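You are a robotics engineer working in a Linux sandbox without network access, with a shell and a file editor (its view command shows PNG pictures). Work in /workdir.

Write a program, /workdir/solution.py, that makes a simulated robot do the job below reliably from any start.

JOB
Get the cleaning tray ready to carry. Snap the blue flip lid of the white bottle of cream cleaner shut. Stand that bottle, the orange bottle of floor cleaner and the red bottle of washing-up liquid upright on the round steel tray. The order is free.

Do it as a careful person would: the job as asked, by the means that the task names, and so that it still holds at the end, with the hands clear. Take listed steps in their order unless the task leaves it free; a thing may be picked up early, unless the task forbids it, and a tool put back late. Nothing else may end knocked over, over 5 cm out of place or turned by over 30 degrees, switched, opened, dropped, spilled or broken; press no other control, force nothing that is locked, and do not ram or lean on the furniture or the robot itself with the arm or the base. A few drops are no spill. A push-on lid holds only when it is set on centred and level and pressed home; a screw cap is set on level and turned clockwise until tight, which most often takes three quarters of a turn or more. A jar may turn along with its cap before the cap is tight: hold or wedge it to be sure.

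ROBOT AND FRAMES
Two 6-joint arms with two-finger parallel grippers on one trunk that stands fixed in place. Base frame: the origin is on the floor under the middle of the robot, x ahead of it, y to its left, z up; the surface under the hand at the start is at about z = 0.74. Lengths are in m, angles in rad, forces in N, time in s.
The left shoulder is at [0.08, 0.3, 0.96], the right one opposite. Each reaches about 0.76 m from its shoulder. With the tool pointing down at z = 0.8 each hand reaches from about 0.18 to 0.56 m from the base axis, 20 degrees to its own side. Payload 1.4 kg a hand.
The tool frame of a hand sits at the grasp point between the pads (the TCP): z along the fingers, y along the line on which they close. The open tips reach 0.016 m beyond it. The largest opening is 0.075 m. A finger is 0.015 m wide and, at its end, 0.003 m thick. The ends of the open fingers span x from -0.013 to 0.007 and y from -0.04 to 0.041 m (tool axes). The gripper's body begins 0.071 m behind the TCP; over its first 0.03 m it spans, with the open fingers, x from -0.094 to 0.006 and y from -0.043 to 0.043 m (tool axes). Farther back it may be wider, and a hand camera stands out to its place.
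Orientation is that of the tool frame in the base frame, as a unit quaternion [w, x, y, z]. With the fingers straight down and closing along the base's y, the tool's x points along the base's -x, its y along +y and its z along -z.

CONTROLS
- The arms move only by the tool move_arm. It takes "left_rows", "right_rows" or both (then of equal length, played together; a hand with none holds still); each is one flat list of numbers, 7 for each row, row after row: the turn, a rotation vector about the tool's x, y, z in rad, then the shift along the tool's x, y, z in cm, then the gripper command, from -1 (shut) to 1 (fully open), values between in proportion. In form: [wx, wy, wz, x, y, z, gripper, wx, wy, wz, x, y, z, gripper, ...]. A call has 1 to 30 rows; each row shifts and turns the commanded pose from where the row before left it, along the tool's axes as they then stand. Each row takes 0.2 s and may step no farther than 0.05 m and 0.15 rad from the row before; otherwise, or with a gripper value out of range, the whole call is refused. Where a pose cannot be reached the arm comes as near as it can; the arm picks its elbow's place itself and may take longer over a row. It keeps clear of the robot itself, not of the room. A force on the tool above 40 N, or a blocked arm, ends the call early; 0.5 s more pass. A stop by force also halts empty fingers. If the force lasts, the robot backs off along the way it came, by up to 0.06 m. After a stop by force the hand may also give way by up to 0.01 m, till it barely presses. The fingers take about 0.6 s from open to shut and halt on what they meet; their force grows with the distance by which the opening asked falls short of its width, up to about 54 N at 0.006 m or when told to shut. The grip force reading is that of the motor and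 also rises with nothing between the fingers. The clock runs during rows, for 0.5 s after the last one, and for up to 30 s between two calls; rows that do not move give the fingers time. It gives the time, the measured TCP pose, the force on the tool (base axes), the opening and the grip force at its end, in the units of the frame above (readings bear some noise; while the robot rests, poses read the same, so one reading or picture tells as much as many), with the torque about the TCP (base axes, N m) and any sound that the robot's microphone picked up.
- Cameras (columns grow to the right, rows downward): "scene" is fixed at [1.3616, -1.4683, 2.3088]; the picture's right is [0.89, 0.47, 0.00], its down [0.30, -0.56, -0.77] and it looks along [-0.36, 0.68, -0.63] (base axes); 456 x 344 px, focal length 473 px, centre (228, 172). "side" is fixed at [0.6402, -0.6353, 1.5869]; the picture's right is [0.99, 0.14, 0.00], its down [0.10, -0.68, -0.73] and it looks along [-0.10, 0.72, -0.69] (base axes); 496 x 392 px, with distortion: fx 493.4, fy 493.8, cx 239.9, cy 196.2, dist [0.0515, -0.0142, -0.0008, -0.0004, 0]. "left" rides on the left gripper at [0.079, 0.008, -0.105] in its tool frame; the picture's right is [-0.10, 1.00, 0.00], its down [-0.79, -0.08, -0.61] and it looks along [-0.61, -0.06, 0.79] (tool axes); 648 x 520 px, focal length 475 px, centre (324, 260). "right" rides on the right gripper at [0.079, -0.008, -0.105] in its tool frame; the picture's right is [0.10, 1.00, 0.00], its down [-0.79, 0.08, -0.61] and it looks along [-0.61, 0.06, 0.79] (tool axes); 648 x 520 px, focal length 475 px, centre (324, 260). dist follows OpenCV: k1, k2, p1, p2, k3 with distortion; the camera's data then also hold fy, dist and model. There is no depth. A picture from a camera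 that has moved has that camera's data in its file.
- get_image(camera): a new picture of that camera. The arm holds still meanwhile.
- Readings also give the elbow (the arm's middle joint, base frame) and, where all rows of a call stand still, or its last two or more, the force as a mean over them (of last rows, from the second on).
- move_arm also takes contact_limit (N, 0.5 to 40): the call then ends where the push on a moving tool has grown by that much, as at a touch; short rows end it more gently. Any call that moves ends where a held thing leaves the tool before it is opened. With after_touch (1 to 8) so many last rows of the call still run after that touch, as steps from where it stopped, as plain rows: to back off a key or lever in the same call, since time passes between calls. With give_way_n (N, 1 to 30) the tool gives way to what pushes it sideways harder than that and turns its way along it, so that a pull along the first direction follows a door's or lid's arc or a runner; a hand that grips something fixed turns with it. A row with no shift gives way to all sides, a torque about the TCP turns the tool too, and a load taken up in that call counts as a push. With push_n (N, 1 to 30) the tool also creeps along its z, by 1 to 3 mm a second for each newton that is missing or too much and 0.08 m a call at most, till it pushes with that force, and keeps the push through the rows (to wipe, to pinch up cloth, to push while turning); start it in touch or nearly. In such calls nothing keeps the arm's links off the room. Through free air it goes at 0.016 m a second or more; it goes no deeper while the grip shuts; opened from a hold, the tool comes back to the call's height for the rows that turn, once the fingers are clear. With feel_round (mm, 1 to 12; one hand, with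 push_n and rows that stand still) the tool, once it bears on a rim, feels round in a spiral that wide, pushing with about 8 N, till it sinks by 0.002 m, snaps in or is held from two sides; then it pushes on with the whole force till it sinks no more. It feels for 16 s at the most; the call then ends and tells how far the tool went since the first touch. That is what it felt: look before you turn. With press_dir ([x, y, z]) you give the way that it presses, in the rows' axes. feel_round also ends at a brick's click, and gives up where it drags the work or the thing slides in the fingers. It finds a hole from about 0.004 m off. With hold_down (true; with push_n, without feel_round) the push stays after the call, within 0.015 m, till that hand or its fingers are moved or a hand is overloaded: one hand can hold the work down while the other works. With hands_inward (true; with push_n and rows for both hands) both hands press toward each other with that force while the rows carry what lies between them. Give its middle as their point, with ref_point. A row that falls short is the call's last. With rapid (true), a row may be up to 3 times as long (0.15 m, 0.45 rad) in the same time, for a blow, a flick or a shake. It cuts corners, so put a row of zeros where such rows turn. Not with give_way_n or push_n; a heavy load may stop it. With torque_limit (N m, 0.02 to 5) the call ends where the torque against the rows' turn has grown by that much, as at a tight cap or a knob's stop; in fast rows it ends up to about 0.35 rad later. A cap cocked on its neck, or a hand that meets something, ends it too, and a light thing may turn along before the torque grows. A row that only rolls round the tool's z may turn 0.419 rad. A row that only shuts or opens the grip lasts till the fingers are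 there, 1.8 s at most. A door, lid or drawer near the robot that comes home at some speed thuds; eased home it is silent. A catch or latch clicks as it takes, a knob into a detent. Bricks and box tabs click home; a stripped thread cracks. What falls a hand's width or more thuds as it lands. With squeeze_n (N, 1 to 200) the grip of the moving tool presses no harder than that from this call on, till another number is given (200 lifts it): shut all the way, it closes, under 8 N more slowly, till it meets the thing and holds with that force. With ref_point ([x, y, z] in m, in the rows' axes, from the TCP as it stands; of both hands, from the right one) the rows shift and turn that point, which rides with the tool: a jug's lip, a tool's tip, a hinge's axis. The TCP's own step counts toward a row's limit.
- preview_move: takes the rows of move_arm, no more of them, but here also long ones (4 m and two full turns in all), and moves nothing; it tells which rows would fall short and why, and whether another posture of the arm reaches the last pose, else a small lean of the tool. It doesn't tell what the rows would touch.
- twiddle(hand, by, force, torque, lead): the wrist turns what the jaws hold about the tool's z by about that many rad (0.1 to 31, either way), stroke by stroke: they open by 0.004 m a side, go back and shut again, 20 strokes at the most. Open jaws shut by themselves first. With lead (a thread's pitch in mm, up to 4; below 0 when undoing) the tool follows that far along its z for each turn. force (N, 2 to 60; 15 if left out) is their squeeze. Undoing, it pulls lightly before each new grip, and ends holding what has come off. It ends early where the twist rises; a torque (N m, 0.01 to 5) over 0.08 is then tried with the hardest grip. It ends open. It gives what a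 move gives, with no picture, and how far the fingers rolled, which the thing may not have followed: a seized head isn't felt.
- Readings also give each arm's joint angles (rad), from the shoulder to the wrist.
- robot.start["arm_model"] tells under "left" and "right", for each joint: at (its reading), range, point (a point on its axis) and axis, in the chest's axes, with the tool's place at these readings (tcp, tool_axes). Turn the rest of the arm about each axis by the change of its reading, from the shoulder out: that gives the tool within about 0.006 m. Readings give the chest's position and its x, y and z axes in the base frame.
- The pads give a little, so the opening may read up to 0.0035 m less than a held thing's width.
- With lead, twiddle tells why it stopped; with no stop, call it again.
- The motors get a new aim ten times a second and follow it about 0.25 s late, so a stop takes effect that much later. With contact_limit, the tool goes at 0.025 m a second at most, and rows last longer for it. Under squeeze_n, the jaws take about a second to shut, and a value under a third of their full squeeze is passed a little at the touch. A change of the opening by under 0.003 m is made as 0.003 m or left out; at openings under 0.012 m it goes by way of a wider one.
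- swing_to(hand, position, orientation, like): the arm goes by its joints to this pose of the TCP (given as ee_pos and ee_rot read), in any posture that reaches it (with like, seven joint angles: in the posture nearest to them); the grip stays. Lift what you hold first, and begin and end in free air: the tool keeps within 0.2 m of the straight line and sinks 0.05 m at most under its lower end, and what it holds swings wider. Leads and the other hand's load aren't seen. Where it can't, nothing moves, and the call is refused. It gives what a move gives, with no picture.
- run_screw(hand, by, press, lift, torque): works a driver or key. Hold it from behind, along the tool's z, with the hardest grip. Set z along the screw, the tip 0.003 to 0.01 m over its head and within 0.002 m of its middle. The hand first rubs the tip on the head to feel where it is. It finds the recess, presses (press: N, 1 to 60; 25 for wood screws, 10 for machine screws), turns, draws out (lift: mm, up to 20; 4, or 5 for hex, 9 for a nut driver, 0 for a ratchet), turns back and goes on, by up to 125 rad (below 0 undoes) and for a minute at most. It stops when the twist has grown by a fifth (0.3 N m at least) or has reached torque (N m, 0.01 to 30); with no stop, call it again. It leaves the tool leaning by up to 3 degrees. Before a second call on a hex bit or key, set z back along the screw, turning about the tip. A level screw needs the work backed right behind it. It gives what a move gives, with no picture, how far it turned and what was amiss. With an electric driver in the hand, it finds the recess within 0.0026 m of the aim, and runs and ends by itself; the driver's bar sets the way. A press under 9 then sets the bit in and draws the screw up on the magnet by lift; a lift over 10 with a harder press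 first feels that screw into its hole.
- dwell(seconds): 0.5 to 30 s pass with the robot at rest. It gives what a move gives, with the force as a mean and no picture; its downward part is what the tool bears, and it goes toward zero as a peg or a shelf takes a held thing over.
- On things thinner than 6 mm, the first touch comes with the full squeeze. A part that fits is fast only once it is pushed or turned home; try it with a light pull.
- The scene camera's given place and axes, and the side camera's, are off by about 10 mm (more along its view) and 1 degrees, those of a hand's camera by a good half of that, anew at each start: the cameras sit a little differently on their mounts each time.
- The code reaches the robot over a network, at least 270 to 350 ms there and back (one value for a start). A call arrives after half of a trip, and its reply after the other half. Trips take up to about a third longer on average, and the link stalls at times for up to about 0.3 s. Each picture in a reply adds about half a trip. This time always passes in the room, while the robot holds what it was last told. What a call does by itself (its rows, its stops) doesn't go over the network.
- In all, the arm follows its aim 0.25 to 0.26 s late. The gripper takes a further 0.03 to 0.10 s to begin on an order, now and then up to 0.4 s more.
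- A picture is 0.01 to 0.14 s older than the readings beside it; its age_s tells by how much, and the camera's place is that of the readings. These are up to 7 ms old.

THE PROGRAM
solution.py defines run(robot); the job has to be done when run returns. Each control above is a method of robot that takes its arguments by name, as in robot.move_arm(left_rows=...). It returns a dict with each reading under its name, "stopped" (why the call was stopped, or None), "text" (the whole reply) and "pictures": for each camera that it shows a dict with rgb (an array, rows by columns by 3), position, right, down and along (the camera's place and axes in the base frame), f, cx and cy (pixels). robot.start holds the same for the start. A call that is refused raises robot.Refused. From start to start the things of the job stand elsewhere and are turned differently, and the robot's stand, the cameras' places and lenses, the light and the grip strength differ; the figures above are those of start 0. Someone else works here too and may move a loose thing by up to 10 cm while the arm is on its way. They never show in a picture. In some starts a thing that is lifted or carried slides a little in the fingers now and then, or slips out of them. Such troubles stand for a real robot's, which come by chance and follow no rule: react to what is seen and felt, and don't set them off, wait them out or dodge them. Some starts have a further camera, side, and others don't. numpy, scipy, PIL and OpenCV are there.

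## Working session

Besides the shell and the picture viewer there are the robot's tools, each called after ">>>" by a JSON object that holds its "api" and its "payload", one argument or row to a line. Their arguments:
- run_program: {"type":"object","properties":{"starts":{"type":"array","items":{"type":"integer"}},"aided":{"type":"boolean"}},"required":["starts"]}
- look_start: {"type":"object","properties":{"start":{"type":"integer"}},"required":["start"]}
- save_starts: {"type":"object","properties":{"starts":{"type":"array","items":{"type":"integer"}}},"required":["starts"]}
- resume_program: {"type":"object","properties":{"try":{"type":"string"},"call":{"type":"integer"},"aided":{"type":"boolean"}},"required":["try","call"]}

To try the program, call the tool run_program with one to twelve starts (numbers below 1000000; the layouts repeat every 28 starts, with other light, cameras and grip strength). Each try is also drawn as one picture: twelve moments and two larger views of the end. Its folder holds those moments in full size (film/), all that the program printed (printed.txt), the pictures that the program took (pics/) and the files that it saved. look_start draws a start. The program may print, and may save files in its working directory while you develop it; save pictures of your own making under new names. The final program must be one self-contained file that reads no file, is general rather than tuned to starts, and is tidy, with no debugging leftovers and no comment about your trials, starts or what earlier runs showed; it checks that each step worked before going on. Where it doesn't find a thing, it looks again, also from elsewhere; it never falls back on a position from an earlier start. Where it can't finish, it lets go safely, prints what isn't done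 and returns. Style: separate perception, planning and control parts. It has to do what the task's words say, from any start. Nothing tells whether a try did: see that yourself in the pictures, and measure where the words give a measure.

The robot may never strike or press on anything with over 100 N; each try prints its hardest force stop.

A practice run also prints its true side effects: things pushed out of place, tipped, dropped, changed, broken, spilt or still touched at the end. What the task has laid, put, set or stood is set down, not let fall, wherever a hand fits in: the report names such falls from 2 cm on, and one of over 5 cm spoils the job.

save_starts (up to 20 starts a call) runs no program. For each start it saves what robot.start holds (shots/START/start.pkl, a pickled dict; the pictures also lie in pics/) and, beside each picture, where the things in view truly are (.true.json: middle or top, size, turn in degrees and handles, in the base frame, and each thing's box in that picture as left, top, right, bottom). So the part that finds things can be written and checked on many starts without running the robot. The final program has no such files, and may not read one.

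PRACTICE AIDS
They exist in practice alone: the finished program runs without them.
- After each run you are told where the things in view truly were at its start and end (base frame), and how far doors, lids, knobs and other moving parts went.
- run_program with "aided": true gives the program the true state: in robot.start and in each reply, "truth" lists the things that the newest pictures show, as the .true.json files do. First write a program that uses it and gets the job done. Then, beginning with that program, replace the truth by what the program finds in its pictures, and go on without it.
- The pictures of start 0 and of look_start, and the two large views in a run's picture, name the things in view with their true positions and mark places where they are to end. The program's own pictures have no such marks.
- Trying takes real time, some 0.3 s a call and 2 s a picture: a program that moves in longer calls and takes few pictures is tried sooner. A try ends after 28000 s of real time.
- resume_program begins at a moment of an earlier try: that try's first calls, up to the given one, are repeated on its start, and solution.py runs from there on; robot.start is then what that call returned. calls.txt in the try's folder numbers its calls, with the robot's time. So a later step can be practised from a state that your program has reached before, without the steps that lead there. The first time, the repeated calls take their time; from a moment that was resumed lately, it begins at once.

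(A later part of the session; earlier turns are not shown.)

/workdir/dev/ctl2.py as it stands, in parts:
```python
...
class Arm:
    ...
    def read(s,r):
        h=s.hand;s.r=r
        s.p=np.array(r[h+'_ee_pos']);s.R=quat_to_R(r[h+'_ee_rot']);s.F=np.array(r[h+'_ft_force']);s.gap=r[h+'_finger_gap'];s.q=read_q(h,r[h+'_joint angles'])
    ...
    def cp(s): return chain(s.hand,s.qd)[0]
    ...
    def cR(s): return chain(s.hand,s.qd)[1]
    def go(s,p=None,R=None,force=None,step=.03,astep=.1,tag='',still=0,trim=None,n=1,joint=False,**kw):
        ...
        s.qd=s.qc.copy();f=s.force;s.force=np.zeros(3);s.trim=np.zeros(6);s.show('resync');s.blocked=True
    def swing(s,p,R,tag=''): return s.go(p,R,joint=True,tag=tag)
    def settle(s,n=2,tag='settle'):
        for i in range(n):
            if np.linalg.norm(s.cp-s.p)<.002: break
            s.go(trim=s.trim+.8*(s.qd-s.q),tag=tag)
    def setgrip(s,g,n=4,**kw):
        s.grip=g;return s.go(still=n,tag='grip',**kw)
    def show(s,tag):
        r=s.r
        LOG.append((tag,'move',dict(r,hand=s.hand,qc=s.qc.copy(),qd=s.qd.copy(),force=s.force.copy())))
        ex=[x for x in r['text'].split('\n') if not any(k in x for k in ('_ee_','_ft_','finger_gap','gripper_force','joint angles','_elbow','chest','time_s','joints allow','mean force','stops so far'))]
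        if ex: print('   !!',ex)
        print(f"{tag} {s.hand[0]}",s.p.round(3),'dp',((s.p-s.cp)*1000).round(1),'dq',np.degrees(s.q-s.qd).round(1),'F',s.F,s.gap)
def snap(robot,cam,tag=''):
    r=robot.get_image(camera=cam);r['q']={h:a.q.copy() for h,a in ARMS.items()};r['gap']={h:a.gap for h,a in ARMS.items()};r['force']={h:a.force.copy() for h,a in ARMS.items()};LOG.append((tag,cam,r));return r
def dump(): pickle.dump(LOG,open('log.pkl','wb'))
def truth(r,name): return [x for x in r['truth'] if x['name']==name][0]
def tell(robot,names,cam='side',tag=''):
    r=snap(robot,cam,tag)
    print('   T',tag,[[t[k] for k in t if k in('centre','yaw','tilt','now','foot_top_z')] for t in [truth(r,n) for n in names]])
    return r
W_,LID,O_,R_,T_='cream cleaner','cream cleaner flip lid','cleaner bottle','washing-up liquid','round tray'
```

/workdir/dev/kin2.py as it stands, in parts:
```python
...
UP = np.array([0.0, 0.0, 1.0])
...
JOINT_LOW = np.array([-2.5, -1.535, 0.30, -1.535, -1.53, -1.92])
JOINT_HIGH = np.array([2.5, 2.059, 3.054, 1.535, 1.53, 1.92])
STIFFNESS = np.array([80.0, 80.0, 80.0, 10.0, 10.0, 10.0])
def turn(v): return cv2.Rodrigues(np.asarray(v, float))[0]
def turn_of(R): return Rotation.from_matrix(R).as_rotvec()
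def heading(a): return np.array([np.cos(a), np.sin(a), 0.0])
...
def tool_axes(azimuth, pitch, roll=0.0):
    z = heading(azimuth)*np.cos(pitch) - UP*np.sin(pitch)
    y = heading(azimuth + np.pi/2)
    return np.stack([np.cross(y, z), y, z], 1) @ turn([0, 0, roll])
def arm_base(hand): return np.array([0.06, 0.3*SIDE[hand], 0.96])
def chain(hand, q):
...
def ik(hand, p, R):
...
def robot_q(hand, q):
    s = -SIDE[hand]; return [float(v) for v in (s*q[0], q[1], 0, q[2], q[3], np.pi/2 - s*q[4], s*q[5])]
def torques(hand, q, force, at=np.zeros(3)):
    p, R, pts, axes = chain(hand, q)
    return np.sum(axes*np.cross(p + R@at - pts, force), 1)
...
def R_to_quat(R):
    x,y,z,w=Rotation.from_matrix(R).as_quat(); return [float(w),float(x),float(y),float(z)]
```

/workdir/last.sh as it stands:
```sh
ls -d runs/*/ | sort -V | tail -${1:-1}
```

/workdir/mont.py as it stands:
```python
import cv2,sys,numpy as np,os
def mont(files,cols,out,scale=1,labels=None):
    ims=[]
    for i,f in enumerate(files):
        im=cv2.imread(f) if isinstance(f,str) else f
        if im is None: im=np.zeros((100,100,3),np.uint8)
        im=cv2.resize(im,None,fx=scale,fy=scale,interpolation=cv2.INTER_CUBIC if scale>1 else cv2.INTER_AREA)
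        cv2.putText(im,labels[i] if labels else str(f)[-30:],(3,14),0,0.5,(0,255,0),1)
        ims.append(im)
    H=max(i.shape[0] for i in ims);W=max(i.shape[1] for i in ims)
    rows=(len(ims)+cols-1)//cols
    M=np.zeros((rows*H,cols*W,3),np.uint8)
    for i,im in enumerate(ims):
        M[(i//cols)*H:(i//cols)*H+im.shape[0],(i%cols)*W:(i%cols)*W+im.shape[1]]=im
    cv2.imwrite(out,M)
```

>>> {"api": "run_program", "payload": {
  "starts": [3],
  "aided": true
}}

```text
start 3: the program ran to its end; ended at 148 s after 123 calls; force stops 0; side effects: none; picture: runs/009_start3/film.png
truly, at the start (base frame, m): cream cleaner flip lid middle [0.54, 0.011, 0.964], turned to 110.0 degrees (shut 0.0, open 150.0); cream cleaner middle [0.532, 0.04, 0.843], turned -166.0 degrees; round tray middle [0.757, -0.26, 0.763], turned -58.0 degrees; cleaner bottle middle [0.581, 0.139, 0.864], turned -62.0 degrees; washing-up liquid middle [0.771, 0.192, 0.852], turned -72.0 degrees; lid middle [0.581, 0.139, 0.979], turned -62.0 degrees
truly, at the end (base frame, m): cream cleaner flip lid middle [0.54, 0.011, 0.964], turned to 110.0 degrees (shut 0.0, open 150.0); cream cleaner middle [0.532, 0.04, 0.843], turned -166.0 degrees; round tray middle [0.757, -0.26, 0.763], turned -58.0 degrees; cleaner bottle middle [0.581, 0.139, 0.864], turned -62.0 degrees; washing-up liquid middle [0.771, 0.192, 0.852], turned -72.0 degrees; lid middle [0.581, 0.139, 0.979], turned -62.0 degrees
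truly, parts that move: cream cleaner flip lid turns from 0 (shut) to 150 (open) degrees: 110 at the start, 110 to 110 on the way, 110 at the end
[ 0.5639 -0.2904  0.7525]
mm/N 8.205477607473327
70 0 10 0 ok(0.2) | 70 -4 1 0 ok(0.2) | 70 4 1 0 ok(0.5) | 70 -15 1 0 ok(1.1) | 70 15 1 0 ok(0.8) | 70 -30 1 0 ok(1.2) | 70 30 1 0 ok(2.3) | 70 -15 2 0 ok(0.8) | 70 15 2 0 ok(1.0) | 70 -15 3 0 ok(0.6) | 70 15 3 0 ok(1.3) | 70 -4 4 0 ok(0.3) | 70 -15 4 0 ok(0.9) | 70 -10 1 4 ok(1.0) | 70 -30 2 0 ok(0.8) | 70 30 2 0 ok(2.2) | 
110 0 10 0 ok(0.2) | 110 -4 1 0 ok(1.2) | 110 4 1 0 ok(0.3) | 110 -15 1 0 ok(1.1) | 110 15 1 0 ok(1.2) | 110 -30 1 0 ok(2.8) | 110 30 1 0 rowB(10.9) |   blocked on the way from 80 by 20
  blocked on the way from 90.0 by 10.0
  blocked on the way from 85.0 by 5.0

  blocked on the way from 80 by 20
  blocked on the way from 80.0 by 10.0
  blocked on the way from 90.0 by 5.0
```

```bash
cd /workdir; cat > dev/p5.py <<'E'
def run(robot):
    A=Arm(robot,'right');Arm.show=lambda s,t:None
    A.go(A.cp+[0,0,.08]);A.go(A.cp+[0,0,.12],tool_axes(0,1.0));A.setgrip(-1)
    R=tool_axes(0.,.85)
    A.go((.54,-.29,1.0),R);A.go((.56,-.29,.80),R)
    def fresh():
        q=ik('right',np.array((.56,-.29,.79)),R)
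        A.read(robot.swing_to(hand='right',position=[.56,-.29,.79],orientation=R_to_quat(R),like=robot_q('right',q)));A.qd=q;A.qc=q.copy()
        A.go((.56,-.29,.748),R,step=.02)
        st.update(off=0.,pose=chain('right',A.qc)[:2],p=A.p,q0=A.q.copy())
    st={};A.at=np.array([0,0,.016]);fresh()
    per=torques('right',A.q,-UP,A.at)/STIFFNESS
    k=np.linalg.norm(chain('right',A.q+per)[0]-chain('right',A.q)[0])*1000
    def step(off,n,still=0,swing=False,**kw):
        rows=[];cp,cR=st['pose']
        for i in range(1,n+1):
            q=st['q0']+per*(st['off']+(off-st['off'])*i/n)/k
            p,R=chain('right',q)[:2];rows+=[*turn_of(cR.T@R),*(cR.T@(p-cp)*100),-1];cp,cR=p,R
        rows+=[0,0,0,0,0,0,-1]*still
        t0=A.r['time_s']
        if swing: r=robot.swing_to(hand='right',position=[float(v) for v in cp],orientation=R_to_quat(cR),like=robot_q('right',q))
        else: r=robot.move_arm(right_rows=[float(v) for v in rows],**kw)
        A.read(r);mv=np.linalg.norm(A.p-st['p'])*1000
        real=np.linalg.norm(cp-st['p'])*1000;st['p']=A.p
        print(f'{real:.0f}/{mv:.0f}',end=' ')
        if r['stopped']: print('STOP',r['stopped'][:70],round(r['time_s']-t0,1),np.linalg.norm(turn_of(A.R.T@cR)).round(2));return False
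        st['off']=off;st['pose']=(cp,cR);return True
    def ramp(name,offs,n=1,still=0,**kw):
        print(name,end=': ')
        try:
            for o in offs:
                if not step(o,n,still,**kw):break
            else: print('no stop',A.F)
        except robot.Refused as e: print('refused',e)
        fresh()
    S=[30,60,70,80,90,100,110,120,130,140,150,160,170]
    ramp('plain',S);ramp('plain',S)
    ramp('still3',S,still=3)
    ramp('rapid',[60,120,170],rapid=True)
    ramp('swing',[60,120,170],swing=True)
    ramp('one call',[170],n=5)
    ramp('one call long',[170],n=20)
    ramp('contact',[30,60,90,120,150,170],contact_limit=40)
    ramp('torque',[30,60,90,120,150,170],torque_limit=5)
    ramp('giveway',[30,60,90,120,150,170],give_way_n=30)
    ramp('wiggle',[30,60,80,50,80,95,65,95,110,80,110,125,95,125,140,110,140,155])
E
cat dev/kin2.py dev/ctl2.py dev/p5.py > solution.py
```

```text
(no output)
```

>>> {"api": "run_program", "payload": {
  "starts": [3],
  "aided": true
}}

```text
start 3: the program ran to its end; ended at 121 s after 87 calls; force stops 0; side effects: none; picture: runs/010_start3/film.png
truly, at the start (base frame, m): cream cleaner flip lid middle [0.54, 0.011, 0.964], turned to 110.0 degrees (shut 0.0, open 150.0); cream cleaner middle [0.532, 0.04, 0.843], turned -166.0 degrees; round tray middle [0.757, -0.26, 0.763], turned -58.0 degrees; cleaner bottle middle [0.581, 0.139, 0.864], turned -62.0 degrees; washing-up liquid middle [0.771, 0.192, 0.852], turned -72.0 degrees; lid middle [0.581, 0.139, 0.979], turned -62.0 degrees
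truly, at the end (base frame, m): cream cleaner flip lid middle [0.54, 0.011, 0.964], turned to 110.0 degrees (shut 0.0, open 150.0); cream cleaner middle [0.532, 0.04, 0.843], turned -166.0 degrees; round tray middle [0.757, -0.26, 0.763], turned -58.0 degrees; cleaner bottle middle [0.581, 0.139, 0.864], turned -62.0 degrees; washing-up liquid middle [0.771, 0.192, 0.852], turned -72.0 degrees; lid middle [0.581, 0.139, 0.979], turned -62.0 degrees
truly, parts that move: cream cleaner flip lid turns from 0 (shut) to 150 (open) degrees: 110 at the start, 110 to 110 on the way, 110 at the end
plain: 30/5 55/1 63/1 73/1 82/1 91/1 99/1 108/1 117/11 STOP stopped in row 1 (right hand): the arm was blocked (hand on something  1.5 0.4
plain: 30/3 56/2 65/1 74/1 83/1 92/1 100/1 109/8 STOP stopped in row 1 (right hand): the arm was blocked (hand on something  1.6 0.36
still3: 30/2 57/1 65/1 74/1 84/1 93/1 101/1 110/9 STOP stopped in row 4 (right hand): the arm was blocked (hand on something  2.2 0.36
rapid: 59/5 111/4 153/10 STOP stopped in row 1 (right hand): the arm was blocked (hand on something  1.5 0.5
swing: 60/4 113/3 156/5 no stop [-1.9  0.4 19.2]
one call: 163/2 STOP stopped in row 5 (right hand): the arm was blocked (hand on something  2.4 0.5
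one call long: 162/2 STOP stopped in row 20 (right hand): the arm was blocked (hand on something 5.3 0.5
contact: 30/3 57/1 85/2 112/8 STOP stopped in row 1 (right hand): the arm was blocked (hand on something  2.5 0.37
torque: 29/2 57/2 84/2 111/3 137/11 STOP stopped in row 1 (right hand): the arm was blocked (hand on something  1.6 0.45
giveway: 30/2 57/2 85/2 112/7 STOP stopped in row 1 (right hand): the arm was blocked (hand on something  1.6 0.36
wiggle: 30/2 58/1 76/1 46/1 76/1 89/2 59/3 90/2 102/1 72/2 103/2 115/8 STOP stopped in row 1 (right hand): the arm was blocked (hand on something  1.6 0.38
```

```bash
cd /workdir; python3 - <<'E'
s=open('dev/ctl2.py').read()
s=s.replace("    def swing(s,","""    def hop(s,p=None,R=None,force=None,trim=None,tag='hop'):
        p=s.cp if p is None else np.array(p,float);R=s.cR if R is None else R
        if force is not None: s.force=np.array(force,float)
        if trim is not None: s.trim=trim
        s.qd=ik(s.hand,p,R);s.qc=s.qd+torques(s.hand,s.qd,s.force,s.at)/STIFFNESS+s.trim
        if (s.qc<JOINT_LOW).any() or (s.qc>JOINT_HIGH).any(): print('LIMIT',s.qc);s.qc=np.clip(s.qc,JOINT_LOW,JOINT_HIGH)
        p,R=chain(s.hand,s.qc)[:2];t0=s.r['time_s']
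        r=s.robot.swing_to(hand=s.hand,position=[float(v) for v in p],orientation=R_to_quat(R),like=robot_q(s.hand,s.qc));s.read(r);s.show(tag+f" T={r['time_s']-t0:.1f} off={np.linalg.norm(p-s.p):.3f}");return r
    def swing(s,""")
open('dev/ctl2.py','w').write(s)
E
cat > dev/p4.py <<'E'
def run(robot):
  try: run2(robot)
  finally: dump()
def run2(robot):
    L=Arm(robot,'left');A=Arm(robot,'right');A.blocked=False
    for X in (L,A):
        X.go(X.cp+[0,0,.08],tag='up');X.go(X.cp+[0,0,.12],tool_axes(0,1.0),tag='up')
    L.swing((.40,.25,1.06),tool_axes(-.6,.95));snap(robot,'left')
    c=np.array(truth(robot.start,'lid')['centre'])
    g=c+[0,0,-.003];R=tool_axes(.45,0)
    A.swing(g-R[:,2]*.09+[0,0,.08],R)
    A.go(g-R[:,2]*.06);A.settle()
    A.go(g,step=.01)
    A.setgrip(-1)
    A.go(g+[0,0,.04],force=UP*11,n=10,tag='lift in one');tell(robot,[O_,'lid'],'left')
    if A.blocked:
        A.hop(g+[0,0,.04],R,force=UP*11,tag='lift by swing');tell(robot,[O_,'lid'],'left')
    A.hop(tag='zero');tell(robot,[O_,'lid'],'left')
    A.hop(A.cp+[0,0,.03],tag='up30');A.hop(A.cp-[0,0,.02],tag='down20');A.hop(tag='zero');A.hop(tag='zero');A.hop(A.cp-[0,0,.005],tag='down5')
    for i in range(3): A.hop(trim=A.trim+.7*(A.qd-A.q),tag='trim')
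    print('trim torque',A.trim*STIFFNESS,'per N',torques(A.hand,A.q,UP));tell(robot,[O_,'lid'],'left');snap(robot,'right')
    A.hop(A.cp+[0,0,.03],trim=A.trim*0)
    t=np.array(truth(robot.start,T_)['centre'])
    A.hop([t[0]-.01,t[1]-.01,A.cp[2]-.02],tool_axes(.55,0),tag='over');tell(robot,[O_,'lid'],'left');snap(robot,'side');snap(robot,'right')
    for i in range(2): A.hop(trim=A.trim+.7*(A.qd-A.q),tag='trim')
    A.hop(A.cp-[0,0,.03]);tell(robot,[O_,'lid'],'left')
    A.blocked=False
    for name,dz,n in [('still',0,3),('up',.015,1),('down',-.015,1),('up',.03,2),('down',-.03,2)]:
        if not A.blocked: A.go(A.cp+[0,0,dz],n=n,tag=name)
    tell(robot,[O_,'lid',T_],'left')
E
cat dev/kin2.py dev/ctl2.py dev/p4.py > solution.py
```

```text
(no output)
```

>>> {"api": "run_program", "payload": {
  "starts": [6],
  "aided": true
}}

```text
start 6: the program crashed; ended at 45 s after 31 calls; force stops 0; side effects: floor cleaner/cap is still touched; picture: runs/011_start6/film.png
truly, at the start (base frame, m): cream cleaner flip lid middle [0.699, -0.25, 0.964], turned to 110.0 degrees (shut 0.0, open 150.0); cream cleaner middle [0.67, -0.257, 0.843], turned -78.0 degrees; round tray middle [0.713, 0.1, 0.763], turned 162.0 degrees; cleaner bottle middle [0.467, -0.103, 0.864], turned -43.0 degrees; washing-up liquid middle [0.329, 0.013, 0.852], turned 47.0 degrees; lid middle [0.467, -0.103, 0.979], turned -43.0 degrees
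truly, at the end (base frame, m): cream cleaner flip lid middle [0.699, -0.25, 0.964], turned to 110.0 degrees (shut 0.0, open 150.0); cream cleaner middle [0.67, -0.257, 0.843], turned -78.0 degrees; round tray middle [0.713, 0.1, 0.763], turned 162.0 degrees; cleaner bottle middle [0.475, -0.103, 0.93], turned -44.0 degrees; washing-up liquid middle [0.329, 0.013, 0.852], turned 47.0 degrees; lid middle [0.47, -0.103, 1.046], turned -44.0 degrees
truly, parts that move: cream cleaner flip lid turns from 0 (shut) to 150 (open) degrees: 110 at the start, 110 to 110 on the way, 110 at the end
68, 1.022]], [[0.467, -0.103, 1.01], -42.0, 3, [0.996, 1.024]]]
up30 T=1.7 off=0.121 r [ 0.467 -0.103  1.044] dp [-0.   0.4 -1.5] dq [ 0.   0.5  0.4 -1.2 -0.1  0.3] F [ -0.2   1.1 -16.4] 0.0384
down20 T=1.2 off=0.107 r [ 0.468 -0.102  1.036] dp [ 1.3  1.1 10.5] dq [ 0.  -0.8 -0.8  0.2 -0.1  0.3] F [ 0.2  0.5 -4.9] 0.0384
zero T=1.1 off=0.107 r [ 0.468 -0.102  1.036] dp [ 1.2  1.3 10.1] dq [ 0.  -0.7 -0.8  0.4 -0.1  0.3] F [-0.7  0.5 -7.1] 0.0384
zero T=1.0 off=0.108 r [ 0.468 -0.102  1.036] dp [1.1 1.1 9.6] dq [ 0.  -0.7 -0.8  0.2 -0.1  0.3] F [ 0.2  0.1 -6.9] 0.0384
down5 T=1.2 off=0.110 r [ 0.468 -0.102  1.028] dp [1.2 1.2 6.9] dq [ 0.  -0.5 -0.8  0.7 -0.1  0.3] F [ 0.   1.2 -6.4] 0.0384
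trim T=1.1 off=0.109 r [ 0.467 -0.102  1.024] dp [0.3 0.7 3.2] dq [ 0.  -0.2 -0.3  0.2 -0.1  0.3] F [-0.6  0.2 -6.1] 0.0384
trim T=1.1 off=0.108 r [ 0.467 -0.102  1.023] dp [0.3 0.5 2.2] dq [ 0.  -0.1 -0.1 -0.3 -0.1 -0.2] F [-0.2  1.  -4. ] 0.0384
trim T=1.1 off=0.106 r [ 0.467 -0.103  1.023] dp [-0.   0.2  1.8] dq [ 0.  -0.1  0.1 -0.5 -0.1  0. ] F [-0.6 -0.7 -8.5] 0.0384
trim torque [-0.1261  0.7775  1.1525 -0.0845  0.034  -0.049 ] per N [ 0.     -0.432  -0.4362 -0.2406  0.      0.    ]
   T  [[[0.475, -0.102, 0.907], -43.0, 3, [0.78, 1.034]], [[0.469, -0.103, 1.023], -43.0, 3, [1.009, 1.036]]]
hop T=2.3 off=0.125 r [ 0.468 -0.103  1.046] dp [ 0.5  0.4 -5.3] dq [ 0.   0.8  0.6 -1.1  0.1  0. ] F [ -0.7  -1.2 -16.4] 0.0384
Traceback (most recent call last):
  File "solution.py", line 123, in run
    try: run2(robot)
         ~~~~^^^^^^^
  File "solution.py", line 145, in run2
    A.hop([t[0]-.01,t[1]-.01,A.cp[2]-.02],tool_axes(.55,0),tag='over');tell(robot,[O_,'lid'],'left');snap(robot,'side');snap(robot,'right')
    ~~~~~^^^^^^^^^^^^^^^^^^^^^^^^^^^^^^^^^^^^^^^^^^^^^^^^^^^^^^^^^^^^^
  File "solution.py", line 99, in hop
    r=s.robot.swing_to(hand=s.hand,position=[float(v) for v in p],orientation=R_to_quat(R),like=robot_q(s.hand,s.qc));s.read(r);s.show(tag+f" T={r['time_s']-t0:.1f} off={np.linalg.norm(p-s.p):.3f}");return r
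Refused: it found no way there; nothing moved
```

```bash
cd /workdir; D=$(sh last.sh); sed -n 10,30p $D/printed.txt | cut -c1-170
```

```text
grip r [ 0.464 -0.1    0.975] dp [-3.3  2.6 -1. ] dq [ 0.4 -0.   0.5 -0.6  0.1  0.6] F [-3.5 -1.8  2.9] 0.0387
   !! ['stopped in row 10 (right hand): the arm was blocked; the commanded pose is now the measured one']
lift in one r [ 0.458 -0.104  0.976] dp [ -9.3  -0.7 -39.6] dq [ 0.6  1.6  1.2  4.5 -0.5  0.6] F [-0.7 -1.  -3. ] 0.0384
resync r [ 0.457 -0.104  0.975] dp [-0.3 -0.1 -1.4] dq [0.  0.  0.  0.2 0.1 0.1] F [-1.1  0.1 -1.6] 0.0381
   T  [[[0.457, -0.111, 0.865], -42.0, 3, [0.739, 0.991]], [[0.462, -0.106, 0.98], -42.0, 4, [0.967, 0.994]]]
lift by swing T=1.7 off=0.124 r [ 0.465 -0.103  1.009] dp [-1.6  0.  -7.3] dq [ 0.2  0.6  0.7 -0.8 -0.1  0.3] F [  3.9   1.5 -16.1] 0.0381
   T  [[[0.474, -0.104, 0.894], -42.0, 3, [0.767, 1.022]], [[0.467, -0.103, 1.01], -42.0, 3, [0.996, 1.023]]]
zero T=1.6 off=0.122 r [ 0.465 -0.103  1.01 ] dp [-1.6  0.1 -5.9] dq [ 0.2  0.5  0.6 -0.8 -0.1  0.3] F [ -0.6   1.7 -14.4] 0.0384
   T  [[[0.474, -0.103, 0.895], -42.0, 3, [0.768, 1.022]], [[0.467, -0.103, 1.01], -42.0, 3, [0.996, 1.024]]]
up30 T=1.7 off=0.121 r [ 0.467 -0.103  1.044] dp [-0.   0.4 -1.5] dq [ 0.   0.5  0.4 -1.2 -0.1  0.3] F [ -0.2   1.1 -16.4] 0.0384
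down20 T=1.2 off=0.107 r [ 0.468 -0.102  1.036] dp [ 1.3  1.1 10.5] dq [ 0.  -0.8 -0.8  0.2 -0.1  0.3] F [ 0.2  0.5 -4.9] 0.0384
zero T=1.1 off=0.107 r [ 0.468 -0.102  1.036] dp [ 1.2  1.3 10.1] dq [ 0.  -0.7 -0.8  0.4 -0.1  0.3] F [-0.7  0.5 -7.1] 0.0384
zero T=1.0 off=0.108 r [ 0.468 -0.102  1.036] dp [1.1 1.1 9.6] dq [ 0.  -0.7 -0.8  0.2 -0.1  0.3] F [ 0.2  0.1 -6.9] 0.0384
down5 T=1.2 off=0.110 r [ 0.468 -0.102  1.028] dp [1.2 1.2 6.9] dq [ 0.  -0.5 -0.8  0.7 -0.1  0.3] F [ 0.   1.2 -6.4] 0.0384
trim T=1.1 off=0.109 r [ 0.467 -0.102  1.024] dp [0.3 0.7 3.2] dq [ 0.  -0.2 -0.3  0.2 -0.1  0.3] F [-0.6  0.2 -6.1] 0.0384
trim T=1.1 off=0.108 r [ 0.467 -0.102  1.023] dp [0.3 0.5 2.2] dq [ 0.  -0.1 -0.1 -0.3 -0.1 -0.2] F [-0.2  1.  -4. ] 0.0384
trim T=1.1 off=0.106 r [ 0.467 -0.103  1.023] dp [-0.   0.2  1.8] dq [ 0.  -0.1  0.1 -0.5 -0.1  0. ] F [-0.6 -0.7 -8.5] 0.0384
trim torque [-0.1261  0.7775  1.1525 -0.0845  0.034  -0.049 ] per N [ 0.     -0.432  -0.4362 -0.2406  0.      0.    ]
   T  [[[0.475, -0.102, 0.907], -43.0, 3, [0.78, 1.034]], [[0.469, -0.103, 1.023], -43.0, 3, [1.009, 1.036]]]
hop T=2.3 off=0.125 r [ 0.468 -0.103  1.046] dp [ 0.5  0.4 -5.3] dq [ 0.   0.8  0.6 -1.1  0.1  0. ] F [ -0.7  -1.2 -16.4] 0.0384
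Traceback (most recent call last):
```

```bash
cd /workdir; cat > dev/p6.py <<'E'
def run(robot):
    A=Arm(robot,'right');Arm.show=lambda s,t:None
    A.go(A.cp+[0,0,.08]);A.go(A.cp+[0,0,.12],tool_axes(0,1.0))
    def sw(q,name=''):
        p,R=chain('right',q)[:2];t0=A.r['time_s']
        try:
            r=robot.swing_to(hand='right',position=[float(v) for v in p],orientation=R_to_quat(R),like=robot_q('right',q));A.read(r);print(name,q.round(2),p.round(3),'ok',np.degrees(A.q-q).round(1),round(r['time_s']-t0,1),r['stopped'])
        except robot.Refused as e: print(name,q.round(2),p.round(3),e)
    def qc(r,z,f,pitch=0,az=0.):
        q=ik('right',arm_base('right')*[1,1,0]+heading(az)*r+UP*z,tool_axes(az,pitch));return q+torques('right',q,UP*f)/STIFFNESS
    sw(qc(.45,1.05,11),'near')
    sw(qc(.752,1.03,11),'far direct')
    for r in (.55,.62,.68,.72,.74,.75,.76,.765,.77): sw(qc(r,1.0 if r<.77 else .97,11),f'r={r}')
    sw(qc(.45,1.05,11),'back')
    sw(qc(.7,1.03,11),'.7 direct')
    sw(qc(.45,1.05,11,0,.45),'back')
    sw(qc(.752,1.03,11,0,.55),'as before')
    sw(qc(.3,1.05,11,0,0),'close')
    sw(qc(.25,1.05,11,.5,0),'close')
    sw(qc(.3,1.05,3,1.1,0),'steep')
    sw(qc(.3,1.05,0,1.2,0),'steep')
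E
cat dev/kin2.py dev/ctl2.py dev/p6.py > solution.py
```

```text
(no output)
```

>>> {"api": "run_program", "payload": {
  "starts": [4],
  "aided": true
}}

```text
start 4: the program ran to its end; ended at 12 s after 21 calls; force stops 0; side effects: none; picture: runs/012_start4/film.png
truly, at the start (base frame, m): cream cleaner flip lid middle [0.399, 0.338, 0.964], turned to 110.0 degrees (shut 0.0, open 150.0); cream cleaner middle [0.424, 0.356, 0.843], turned 126.0 degrees; round tray middle [0.574, 0.713, 0.763], turned -121.0 degrees; cleaner bottle middle [0.317, 0.603, 0.864], turned 139.0 degrees; washing-up liquid middle [0.294, 0.744, 0.852], turned 55.0 degrees; lid middle [0.317, 0.603, 0.979], turned 139.0 degrees
truly, at the end (base frame, m): cream cleaner flip lid middle [0.399, 0.338, 0.964], turned to 110.0 degrees (shut 0.0, open 150.0); cream cleaner middle [0.424, 0.356, 0.843], turned 126.0 degrees; round tray middle [0.574, 0.713, 0.763], turned -121.0 degrees; cleaner bottle middle [0.317, 0.603, 0.864], turned 139.0 degrees; washing-up liquid middle [0.294, 0.744, 0.852], turned 55.0 degrees; lid middle [0.317, 0.603, 0.979], turned 139.0 degrees
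truly, parts that move: cream cleaner flip lid turns from 0 (shut) to 150 (open) degrees: 110 at the start, 110 to 110 on the way, 110 at the end
near [ 0.   -0.16  2.39 -1.04  0.   -0.  ] [ 0.507 -0.3    1.169] it found no way there; nothing moved
far direct [ 0.    1.04  0.6  -0.49  0.   -0.  ] [ 0.792 -0.3    1.201] it found no way there; nothing moved
r=0.55 [ 0.    0.3   2.07 -1.2   0.   -0.  ] [ 0.61 -0.3   1.13] it found no way there; nothing moved
r=0.62 [ 0.    0.51  1.73 -1.07  0.   -0.  ] [ 0.676 -0.3    1.143] it found no way there; nothing moved
r=0.68 [ 0.    0.7   1.36 -0.92  0.   -0.  ] [ 0.732 -0.3    1.155] it found no way there; nothing moved
r=0.72 [ 0.    0.87  1.05 -0.77  0.   -0.  ] [ 0.769 -0.3    1.164] it found no way there; nothing moved
r=0.74 [ 0.    0.97  0.85 -0.68  0.   -0.  ] [ 0.786 -0.3    1.168] it found no way there; nothing moved
r=0.75 [ 0.    1.03  0.72 -0.62  0.   -0.  ] [ 0.795 -0.3    1.17 ] it found no way there; nothing moved
r=0.76 [ 0.    1.11  0.56 -0.53  0.   -0.  ] [ 0.803 -0.3    1.172] it found no way there; nothing moved
r=0.765 [ 0.    1.17  0.44 -0.48  0.   -0.  ] [ 0.807 -0.3    1.173] it found no way there; nothing moved
r=0.77 [ 0.    1.25  0.41 -0.52  0.   -0.  ] [ 0.816 -0.3    1.145] it found no way there; nothing moved
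back [ 0.   -0.16  2.39 -1.04  0.   -0.  ] [ 0.507 -0.3    1.169] it found no way there; nothing moved
.7 direct [ 0.    0.74  1.16 -0.76  0.   -0.  ] [ 0.746 -0.3    1.19 ] it found no way there; nothing moved
back [ 0.45 -0.16  2.39 -1.04 -0.   -0.  ] [ 0.463 -0.105  1.169] it found no way there; nothing moved
as before [ 0.55  1.04  0.6  -0.49  0.    0.  ] [0.684 0.083 1.201] it found no way there; nothing moved
close [ 0.   -0.97  2.77 -0.6   0.   -0.  ] [ 0.355 -0.3    1.158] it found no way there; nothing moved
close [ 0.   -0.9   2.33  0.34  0.   -0.  ] [ 0.334 -0.3    1.128] ok [-0.1  0.1 -0.6  0.4  0.2 -0.1] 6.1 None
steep [ 0.   -0.14  1.68  1.09  0.   -0.  ] [ 0.366 -0.3    1.058] ok [-0.1 -0.3  0.6 -0.3  0.1 -0.1] 1.5 None
steep [ 0.   -0.04  1.58  1.22  0.    0.  ] [ 0.36 -0.3   1.05] ok [-0.2 -0.3  0.6 -0.4  0.2 -0.1] 1.1 None
```

```bash
cd /workdir; python3 - <<'E'
s=open('dev/p6.py').read()
s=s[:s.index("    sw(qc(.45,1.05,11),'near')")]
s=s.replace("print(name,q.round(2),p.round(3),'ok',np.degrees(A.q-q).round(1),round(r['time_s']-t0,1),r['stopped'])","print(f\"ok{r['time_s']-t0:.1f}\",end=' ');st['q']=q;return True").replace("print(name,q.round(2),p.round(3),e)","print('NO',q.round(2),p.round(3),end=' ');return False")
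s+='''    st={'q':A.qc.copy()}
    def chainto(q1,n,name):
        print();print(name,n,np.abs(q1-st['q']).max().round(2),end=': ');q0=st['q']
        for i in range(1,n+1):
            if not sw(q0+(q1-q0)*i/n): break
    chainto(qc(.45,1.05,11),10,'near')
    for n in (10,4,2,1):
        chainto(qc(.752,1.03,11),n,'far');chainto(qc(.45,1.05,11),n,'near')
    for n in (1,):
        chainto(qc(.752,1.03,0),n,'far0');chainto(qc(.45,1.05,0),n,'near0');chainto(qc(.752,1.03,4),n,'far4');chainto(qc(.45,1.05,4),n,'near4')
    chainto(qc(.75,1.0,11),8,'far');chainto(qc(.77,.97,11),3,'farthest')
'''
open('dev/p6.py','w').write(s)
E
cat dev/kin2.py dev/ctl2.py dev/p6.py > solution.py
```

```text
(no output)
```

>>> {"api": "run_program", "payload": {
  "starts": [4],
  "aided": true
}}

```text
start 4: the program ran to its end; ended at 73 s after 61 calls; force stops 0; side effects: none; picture: runs/013_start4/film.png
truly, at the start (base frame, m): cream cleaner flip lid middle [0.399, 0.338, 0.964], turned to 110.0 degrees (shut 0.0, open 150.0); cream cleaner middle [0.424, 0.356, 0.843], turned 126.0 degrees; round tray middle [0.574, 0.713, 0.763], turned -121.0 degrees; cleaner bottle middle [0.317, 0.603, 0.864], turned 139.0 degrees; washing-up liquid middle [0.294, 0.744, 0.852], turned 55.0 degrees; lid middle [0.317, 0.603, 0.979], turned 139.0 degrees
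truly, at the end (base frame, m): cream cleaner flip lid middle [0.399, 0.338, 0.964], turned to 110.0 degrees (shut 0.0, open 150.0); cream cleaner middle [0.424, 0.356, 0.843], turned 126.0 degrees; round tray middle [0.574, 0.713, 0.763], turned -121.0 degrees; cleaner bottle middle [0.317, 0.603, 0.864], turned 139.0 degrees; washing-up liquid middle [0.294, 0.744, 0.852], turned 55.0 degrees; lid middle [0.317, 0.603, 0.979], turned 139.0 degrees
truly, parts that move: cream cleaner flip lid turns from 0 (shut) to 150 (open) degrees: 110 at the start, 110 to 110 on the way, 110 at the end

near 10 2.15: ok1.1 ok1.1 ok1.0 ok1.1 ok1.1 ok1.1 ok1.0 ok1.1 ok1.1 ok1.1 
far 10 1.79: ok1.1 ok1.1 ok1.1 ok1.1 ok1.1 ok1.2 ok1.1 ok1.1 ok1.1 ok1.1 
near 10 1.79: ok1.1 ok1.2 ok1.1 ok1.1 ok1.1 ok1.1 ok1.1 ok1.1 ok1.2 ok1.1 
far 4 1.79: ok1.3 ok1.2 ok1.3 ok1.3 
near 4 1.79: ok1.3 ok1.3 ok1.3 ok1.2 
far 2 1.79: ok1.6 NO [ 0.    1.04  0.6  -0.49  0.   -0.  ] [ 0.792 -0.3    1.201] 
near 2 0.9: ok1.6 ok1.3 
far 1 1.79: NO [ 0.    1.04  0.6  -0.49  0.   -0.  ] [ 0.792 -0.3    1.201] 
near 1 0.0: ok1.3 
far0 1 1.72: ok2.1 
near0 1 1.79: ok2.1 
far4 1 1.81: ok2.2 
near4 1 1.79: ok2.2 
far 8 1.7: ok1.1 ok1.1 ok1.1 ok1.2 ok1.1 ok1.2 ok1.1 ok1.1 
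farthest 3 0.31: ok1.1 ok1.1 ok1.0
```

```bash
cd /workdir; cat >> dev/ctl2.py <<'E'
def hops(A,p=None,R=None,force=None,step=.04,astep=.15,tag='hop'):
    p0,R0,f0=A.cp,A.cR,A.force.copy();p=p0 if p is None else np.array(p,float);R=R0 if R is None else R;f1=f0 if force is None else np.array(force,float)
    w=turn_of(R0.T@R);n=max(1,int(np.ceil(max(np.linalg.norm(p-p0)/step,np.linalg.norm(w)/astep,np.linalg.norm(f1-f0)/3))))
    for i in range(1,n+1): r=A.hop(p0+(p-p0)*i/n,R0@turn(w*i/n),f0+(f1-f0)*i/n,tag=tag)
    return r
E
cat > dev/p7.py <<'E'
def run(robot):
  try: run2(robot)
  finally: dump()
def run2(robot):
    A=Arm(robot,'left');B=Arm(robot,'right');A.blocked=False
    for X in (A,B):
        X.go(X.cp+[0,0,.08],tag='up');X.go(X.cp+[0,0,.12],tool_axes(0,1.0),tag='up')
    B.swing((.45,-.2,1.09),tool_axes(.9,.9));snap(robot,'right')
    c=np.array(truth(robot.start,R_)['centre']);g=np.array([c[0],c[1],.951]);az=np.radians(-25);R=tool_axes(az,.3)
    A.swing(g-R[:,2]*.09+[0,0,.06],R);snap(robot,'left')
    A.go(g-R[:,2]*.06);A.settle();snap(robot,'left')
    A.go(g,step=.01);snap(robot,'left');A.setgrip(-1);snap(robot,'left');tell(robot,[R_],'right')
    Wt=5
    hops(A,force=UP*Wt);hops(A,g+[0,0,.04]);tell(robot,[R_],'right');hops(A,g+[0,0,.08]);hops(A,g+[0,0,.06]);hops(A,g+[0,0,.075]);tell(robot,[R_],'right')
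    show=Arm.show;Arm.show=lambda s,t:None
    for u,v in [(.04,0),(.05,0),(.058,0),(.066,0),(0,.06),(0,.068),(0,.076),(0,.084),(-.058,0),(0,-.072)]:
        t=np.array(truth(snap(robot,'right'),T_)['centre']);goal=t+heading(az)*u+heading(az+np.pi/2)*v
        hops(A,[goal[0],goal[1],A.cp[2]]);hops(A,[goal[0],goal[1],g[2]+.02])
        for i in range(2):
            b=np.array(truth(snap(robot,'right'),R_)['centre']);e=goal-b;e[2]=0;hops(A,A.cp+e)
        print('hover',u,v,A.p);tell(robot,[R_],'right')
        hops(A,A.cp-[0,0,.035],step=.012);print('down',A.p)
        hops(A,A.p.copy(),force=[0,0,0]);A.setgrip(.3)
        r=tell(robot,[R_,T_],'right');b=truth(r,R_);t=np.array(truth(r,T_)['centre']);d=np.array(b['centre'])-t
        print('RESULT',u,v,'->',round(d@heading(np.radians(b['yaw'])),4),round(d@heading(np.radians(b['yaw']+90)),4),b['yaw'],b['tilt'],b['centre'][2],b['foot_top_z'])
        hops(A,[b['centre'][0],b['centre'][1],g[2]+.004]);A.setgrip(-1);hops(A,force=UP*Wt);hops(A,A.cp+[0,0,.035])
E
cat dev/kin2.py dev/ctl2.py dev/p7.py > solution.py
```

```text
(no output)
```

>>> {"api": "run_program", "payload": {
  "starts": [20],
  "aided": true
}}

```text
start 20: the program crashed; ended at 50 s after 38 calls; force stops 0; side effects: none; picture: runs/014_start20/film.png
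truly, at the start (base frame, m): cream cleaner flip lid middle [0.662, -0.178, 0.964], turned to 110.0 degrees (shut 0.0, open 150.0); cream cleaner middle [0.632, -0.173, 0.843], turned -100.0 degrees; round tray middle [0.666, 0.223, 0.763], turned -27.0 degrees; cleaner bottle middle [0.482, -0.075, 0.864], turned -55.0 degrees; washing-up liquid middle [0.457, 0.085, 0.852], turned -25.0 degrees; lid middle [0.482, -0.075, 0.979], turned -55.0 degrees
truly, at the end (base frame, m): cream cleaner flip lid middle [0.662, -0.178, 0.964], turned to 110.0 degrees (shut 0.0, open 150.0); cream cleaner middle [0.632, -0.173, 0.843], turned -100.0 degrees; round tray middle [0.666, 0.223, 0.763], turned -27.0 degrees; cleaner bottle middle [0.482, -0.075, 0.864], turned -55.0 degrees; washing-up liquid middle [0.45, 0.087, 0.853], turned -24.0 degrees; lid middle [0.482, -0.075, 0.979], turned -55.0 degrees
truly, parts that move: cream cleaner flip lid turns from 0 (shut) to 150 (open) degrees: 110 at the start, 110 to 110 on the way, 110 at the end
8  0.  -0.2] F [-3.7  1.6  0.6] 0.075
grip l [0.454 0.087 0.945] dp [-3.5  1.7 -6.4] dq [-0.   0.3  1.1 -0.8  0.  -0.2] F [-2.6  0.5 -0.5] 0.0302
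   T  [[[0.457, 0.085, 0.853], -25.0, 0, [0.74, 0.965]]]
hop T=2.1 off=0.027 l [0.454 0.087 0.945] dp [-3.1  1.8 -5.6] dq [-0.   0.1  1.1 -0.8  0.  -0.1] F [-2.1  1.5 -4.4] 0.0302
hop T=1.2 off=0.051 l [0.455 0.087 0.946] dp [-2.4  1.6 -4.5] dq [-0.   0.1  1.  -1.1  0.   0.1] F [-3.1  1.5 -3.9] 0.0302
   !! ['stopped (left hand): the held thing left the tool; the commanded pose is now the measured one']
hop T=1.6 off=0.012 l [0.467 0.08  1.023] dp [10.3 -5.5 31.9] dq [ 0.1 -0.7 -0.9 -5.  -0.   0. ] F [-0.4  0.5  0. ] 0.0
   T  [[[0.451, 0.088, 0.853], -24.0, 1, [0.74, 0.965]]]
hop T=1.7 off=0.006 l [0.47  0.079 1.049] dp [13.1 -6.3 37.7] dq [ 0.2 -0.4 -0.4 -8.  -0.   0. ] F [-2.6  1.2 -3.3] 0.0
hop T=1.1 off=0.006 l [0.47  0.079 1.07 ] dp [13.2 -6.4 38.7] dq [ 0.2 -0.4 -0.6 -8.1 -0.1  0. ] F [ 0.3 -0.1 -1.7] 0.0
hop T=1.1 off=0.006 l [0.47  0.079 1.061] dp [13.  -6.4 50.3] dq [ 0.2 -1.4 -1.6 -7.  -0.   0. ] F [-0.5  0.   3.4] 0.0
hop T=1.1 off=0.010 l [0.47  0.079 1.061] dp [12.6 -6.1 34.8] dq [ 0.2 -0.2 -0.3 -7.8 -0.1  0. ] F [ 0.1 -0.4 -4.6] 0.0
   T  [[[0.45, 0.087, 0.853], -24.0, 0, [0.74, 0.965]]]
Traceback (most recent call last):
  File "solution.py", line 128, in run
    try: run2(robot)
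         ~~~~^^^^^^^
  File "solution.py", line 146, in run2
    b=np.array(truth(snap(robot,'right'),R_)['centre']);e=goal-b;e[2]=0;hops(A,A.cp+e)
                                                                        ~~~~^^^^^^^^^^
  File "solution.py", line 125, in hops
    for i in range(1,n+1): r=A.hop(p0+(p-p0)*i/n,R0@turn(w*i/n),f0+(f1-f0)*i/n,tag=tag)
                             ~~~~~^^^^^^^^^^^^^^^^^^^^^^^^^^^^^^^^^^^^^^^^^^^^^^^^^^^^^
  File "solution.py", line 96, in hop
    s.qd=ik(s.hand,p,R);s.qc=s.qd+torques(s.hand,s.qd,s.force,s.at)/STIFFNESS+s.trim
                                  ~~~~~~~^^^^^^^^^^^^^^^^^^^^^^^^^^
  File "solution.py", line 52, in torques
    p, R, pts, axes = chain(hand, q)
                      ~~~~~^^^^^^^^^
  File "solution.py", line 23, in chain
    e, n = heading(q[0]), heading(q[0] + np.pi/2)
                   ~^^^
TypeError: 'NoneType' object is not subscriptable
```

```bash
cd /workdir; D=$(sh last.sh); sed -n 10,22p $D/printed.txt | cut -c1-150; grep RESULT $D/printed.txt
```

```text
grip l [0.454 0.087 0.945] dp [-3.5  1.7 -6.4] dq [-0.   0.3  1.1 -0.8  0.  -0.2] F [-2.6  0.5 -0.5] 0.0302
   T  [[[0.457, 0.085, 0.853], -25.0, 0, [0.74, 0.965]]]
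hop T=2.1 off=0.027 l [0.454 0.087 0.945] dp [-3.1  1.8 -5.6] dq [-0.   0.1  1.1 -0.8  0.  -0.1] F [-2.1  1.5 -4.4] 0.0302
hop T=1.2 off=0.051 l [0.455 0.087 0.946] dp [-2.4  1.6 -4.5] dq [-0.   0.1  1.  -1.1  0.   0.1] F [-3.1  1.5 -3.9] 0.0302
   !! ['stopped (left hand): the held thing left the tool; the commanded pose is now the measured one']
hop T=1.6 off=0.012 l [0.467 0.08  1.023] dp [10.3 -5.5 31.9] dq [ 0.1 -0.7 -0.9 -5.  -0.   0. ] F [-0.4  0.5  0. ] 0.0
   T  [[[0.451, 0.088, 0.853], -24.0, 1, [0.74, 0.965]]]
hop T=1.7 off=0.006 l [0.47  0.079 1.049] dp [13.1 -6.3 37.7] dq [ 0.2 -0.4 -0.4 -8.  -0.   0. ] F [-2.6  1.2 -3.3] 0.0
hop T=1.1 off=0.006 l [0.47  0.079 1.07 ] dp [13.2 -6.4 38.7] dq [ 0.2 -0.4 -0.6 -8.1 -0.1  0. ] F [ 0.3 -0.1 -1.7] 0.0
hop T=1.1 off=0.006 l [0.47  0.079 1.061] dp [13.  -6.4 50.3] dq [ 0.2 -1.4 -1.6 -7.  -0.   0. ] F [-0.5  0.   3.4] 0.0
hop T=1.1 off=0.010 l [0.47  0.079 1.061] dp [12.6 -6.1 34.8] dq [ 0.2 -0.2 -0.3 -7.8 -0.1  0. ] F [ 0.1 -0.4 -4.6] 0.0
   T  [[[0.45, 0.087, 0.853], -24.0, 0, [0.74, 0.965]]]
Traceback (most recent call last):
```

```bash
cd /workdir; python3 - <<'E'
from mont import *
import glob
P='runs/014_start20/pics/'
fs=sorted(glob.glob(P+'*.png'))[4:];print([f[-13:] for f in fs])
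ims=[cv2.rotate(cv2.imread(f),cv2.ROTATE_180) for f in [fs[2],fs[4],fs[5]]]
mont(ims,3,'v/a.png',labels=list('abcdef'))
E
```

```text
['007_right.png', '/010_left.png', '/013_left.png', '/016_left.png', '/018_left.png', '019_right.png', '024_right.png', '030_right.png', '031_right.png', '043_right.png']
```

View /workdir/v/a.png

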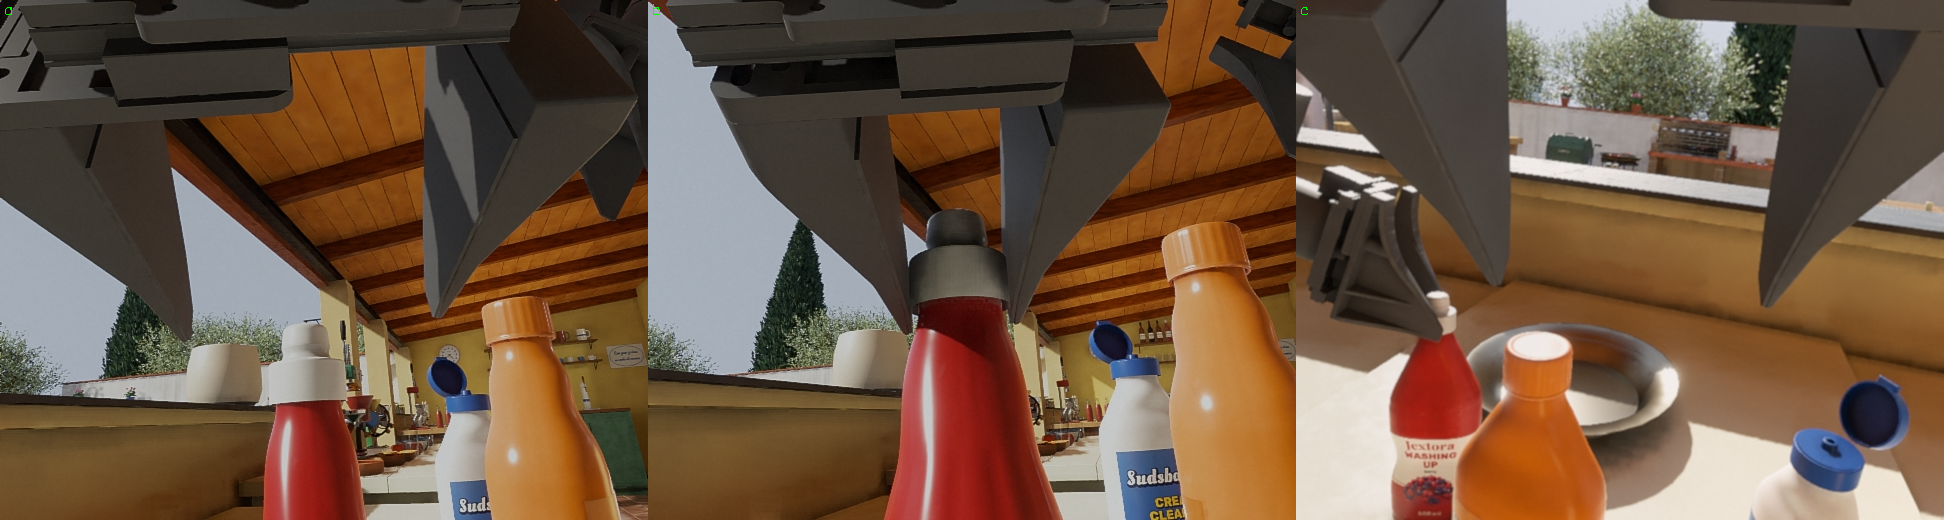

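```bash
cd /workdir; cat >> dev/ctl2.py <<'E'
def resync(A):
    A.qd=A.q.copy();A.force=np.zeros(3);A.trim=np.zeros(6);A.hop()
def fine(A,p,R,n=3):
    hops(A,p,R)
    for i in range(n):
        if np.linalg.norm(A.p-A.cp)<.0015: break
        A.hop(trim=A.trim+.8*(A.qd-A.q))
def setdown(A,z):
    p=A.cp;p[2]=z-.015;hops(A,p,step=.012);p=A.p.copy();A.trim=np.zeros(6);hops(A,p,force=[0,0,0]);A.setgrip(1,n=2)
E
cat > dev/p7.py <<'E'
def run(robot):
  try: run2(robot)
  finally: dump()
def run2(robot):
    A=Arm(robot,'left');B=Arm(robot,'right');Arm.show=lambda s,t:None
    for X in (A,B):
        X.go(X.cp+[0,0,.08],tag='up');X.go(X.cp+[0,0,.12],tool_axes(0,1.0),tag='up')
    B.swing((.35,-.3,1.09),tool_axes(.3,.9))
    for X,name,Wt,tests in [(A,R_,6,[(.96,0),(.953,0),(.946,0),(.939,0),(.932,0),(.953,.5),(.96,.9)]),(B,O_,11,[(.985,0),(.978,0),(.97,0),(.962,0),(.98,.8)])]:
      for z,pitch in tests:
        c=np.array(truth(snap(robot,'side'),name)['centre']);g=np.array([c[0],c[1],z]);d=g-arm_base(X.hand);R=tool_axes(np.arctan2(d[1],d[0]),pitch)
        if X.p[2]>1.05: X.swing(g-R[:,2]*.09+[0,0,.06],R)
        X.go(g-R[:,2]*.05,R);fine(X,g,R);X.setgrip(-1);g0=X.gap;p0=X.p.copy();snap(robot,X.hand)
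        hops(X,force=UP*Wt);r=hops(X,g+[0,0,.02])
        if r['stopped']: print(name,z,pitch,p0,'gap',g0,r['stopped']);resync(X);X.setgrip(1,n=2)
        else:
            hops(X,g+[0,0,.04]);up=X.q-X.qd;hops(X,g+[0,0,.015]);dn=X.q-X.qd
            t=truth(snap(robot,'side'),name);per=torques(X.hand,X.q,UP)/STIFFNESS
            print(name,z,pitch,p0,'gap',g0,X.gap,'slid mm',round(1000*((X.p[2]-p0[2])-(t['centre'][2]-c[2])),1),'tilt',t['tilt'],'weight',(Wt-(up+dn)[1:4]/2/per[1:4]).round(1),X.r[X.hand+'_gripper_force'])
            setdown(X,z)
        X.go(X.cp-R[:,2]*.05)
      X.go(X.cp+[0,0,.1])
E
cat dev/kin2.py dev/ctl2.py dev/p7.py > solution.py
```

```text
(no output)
```

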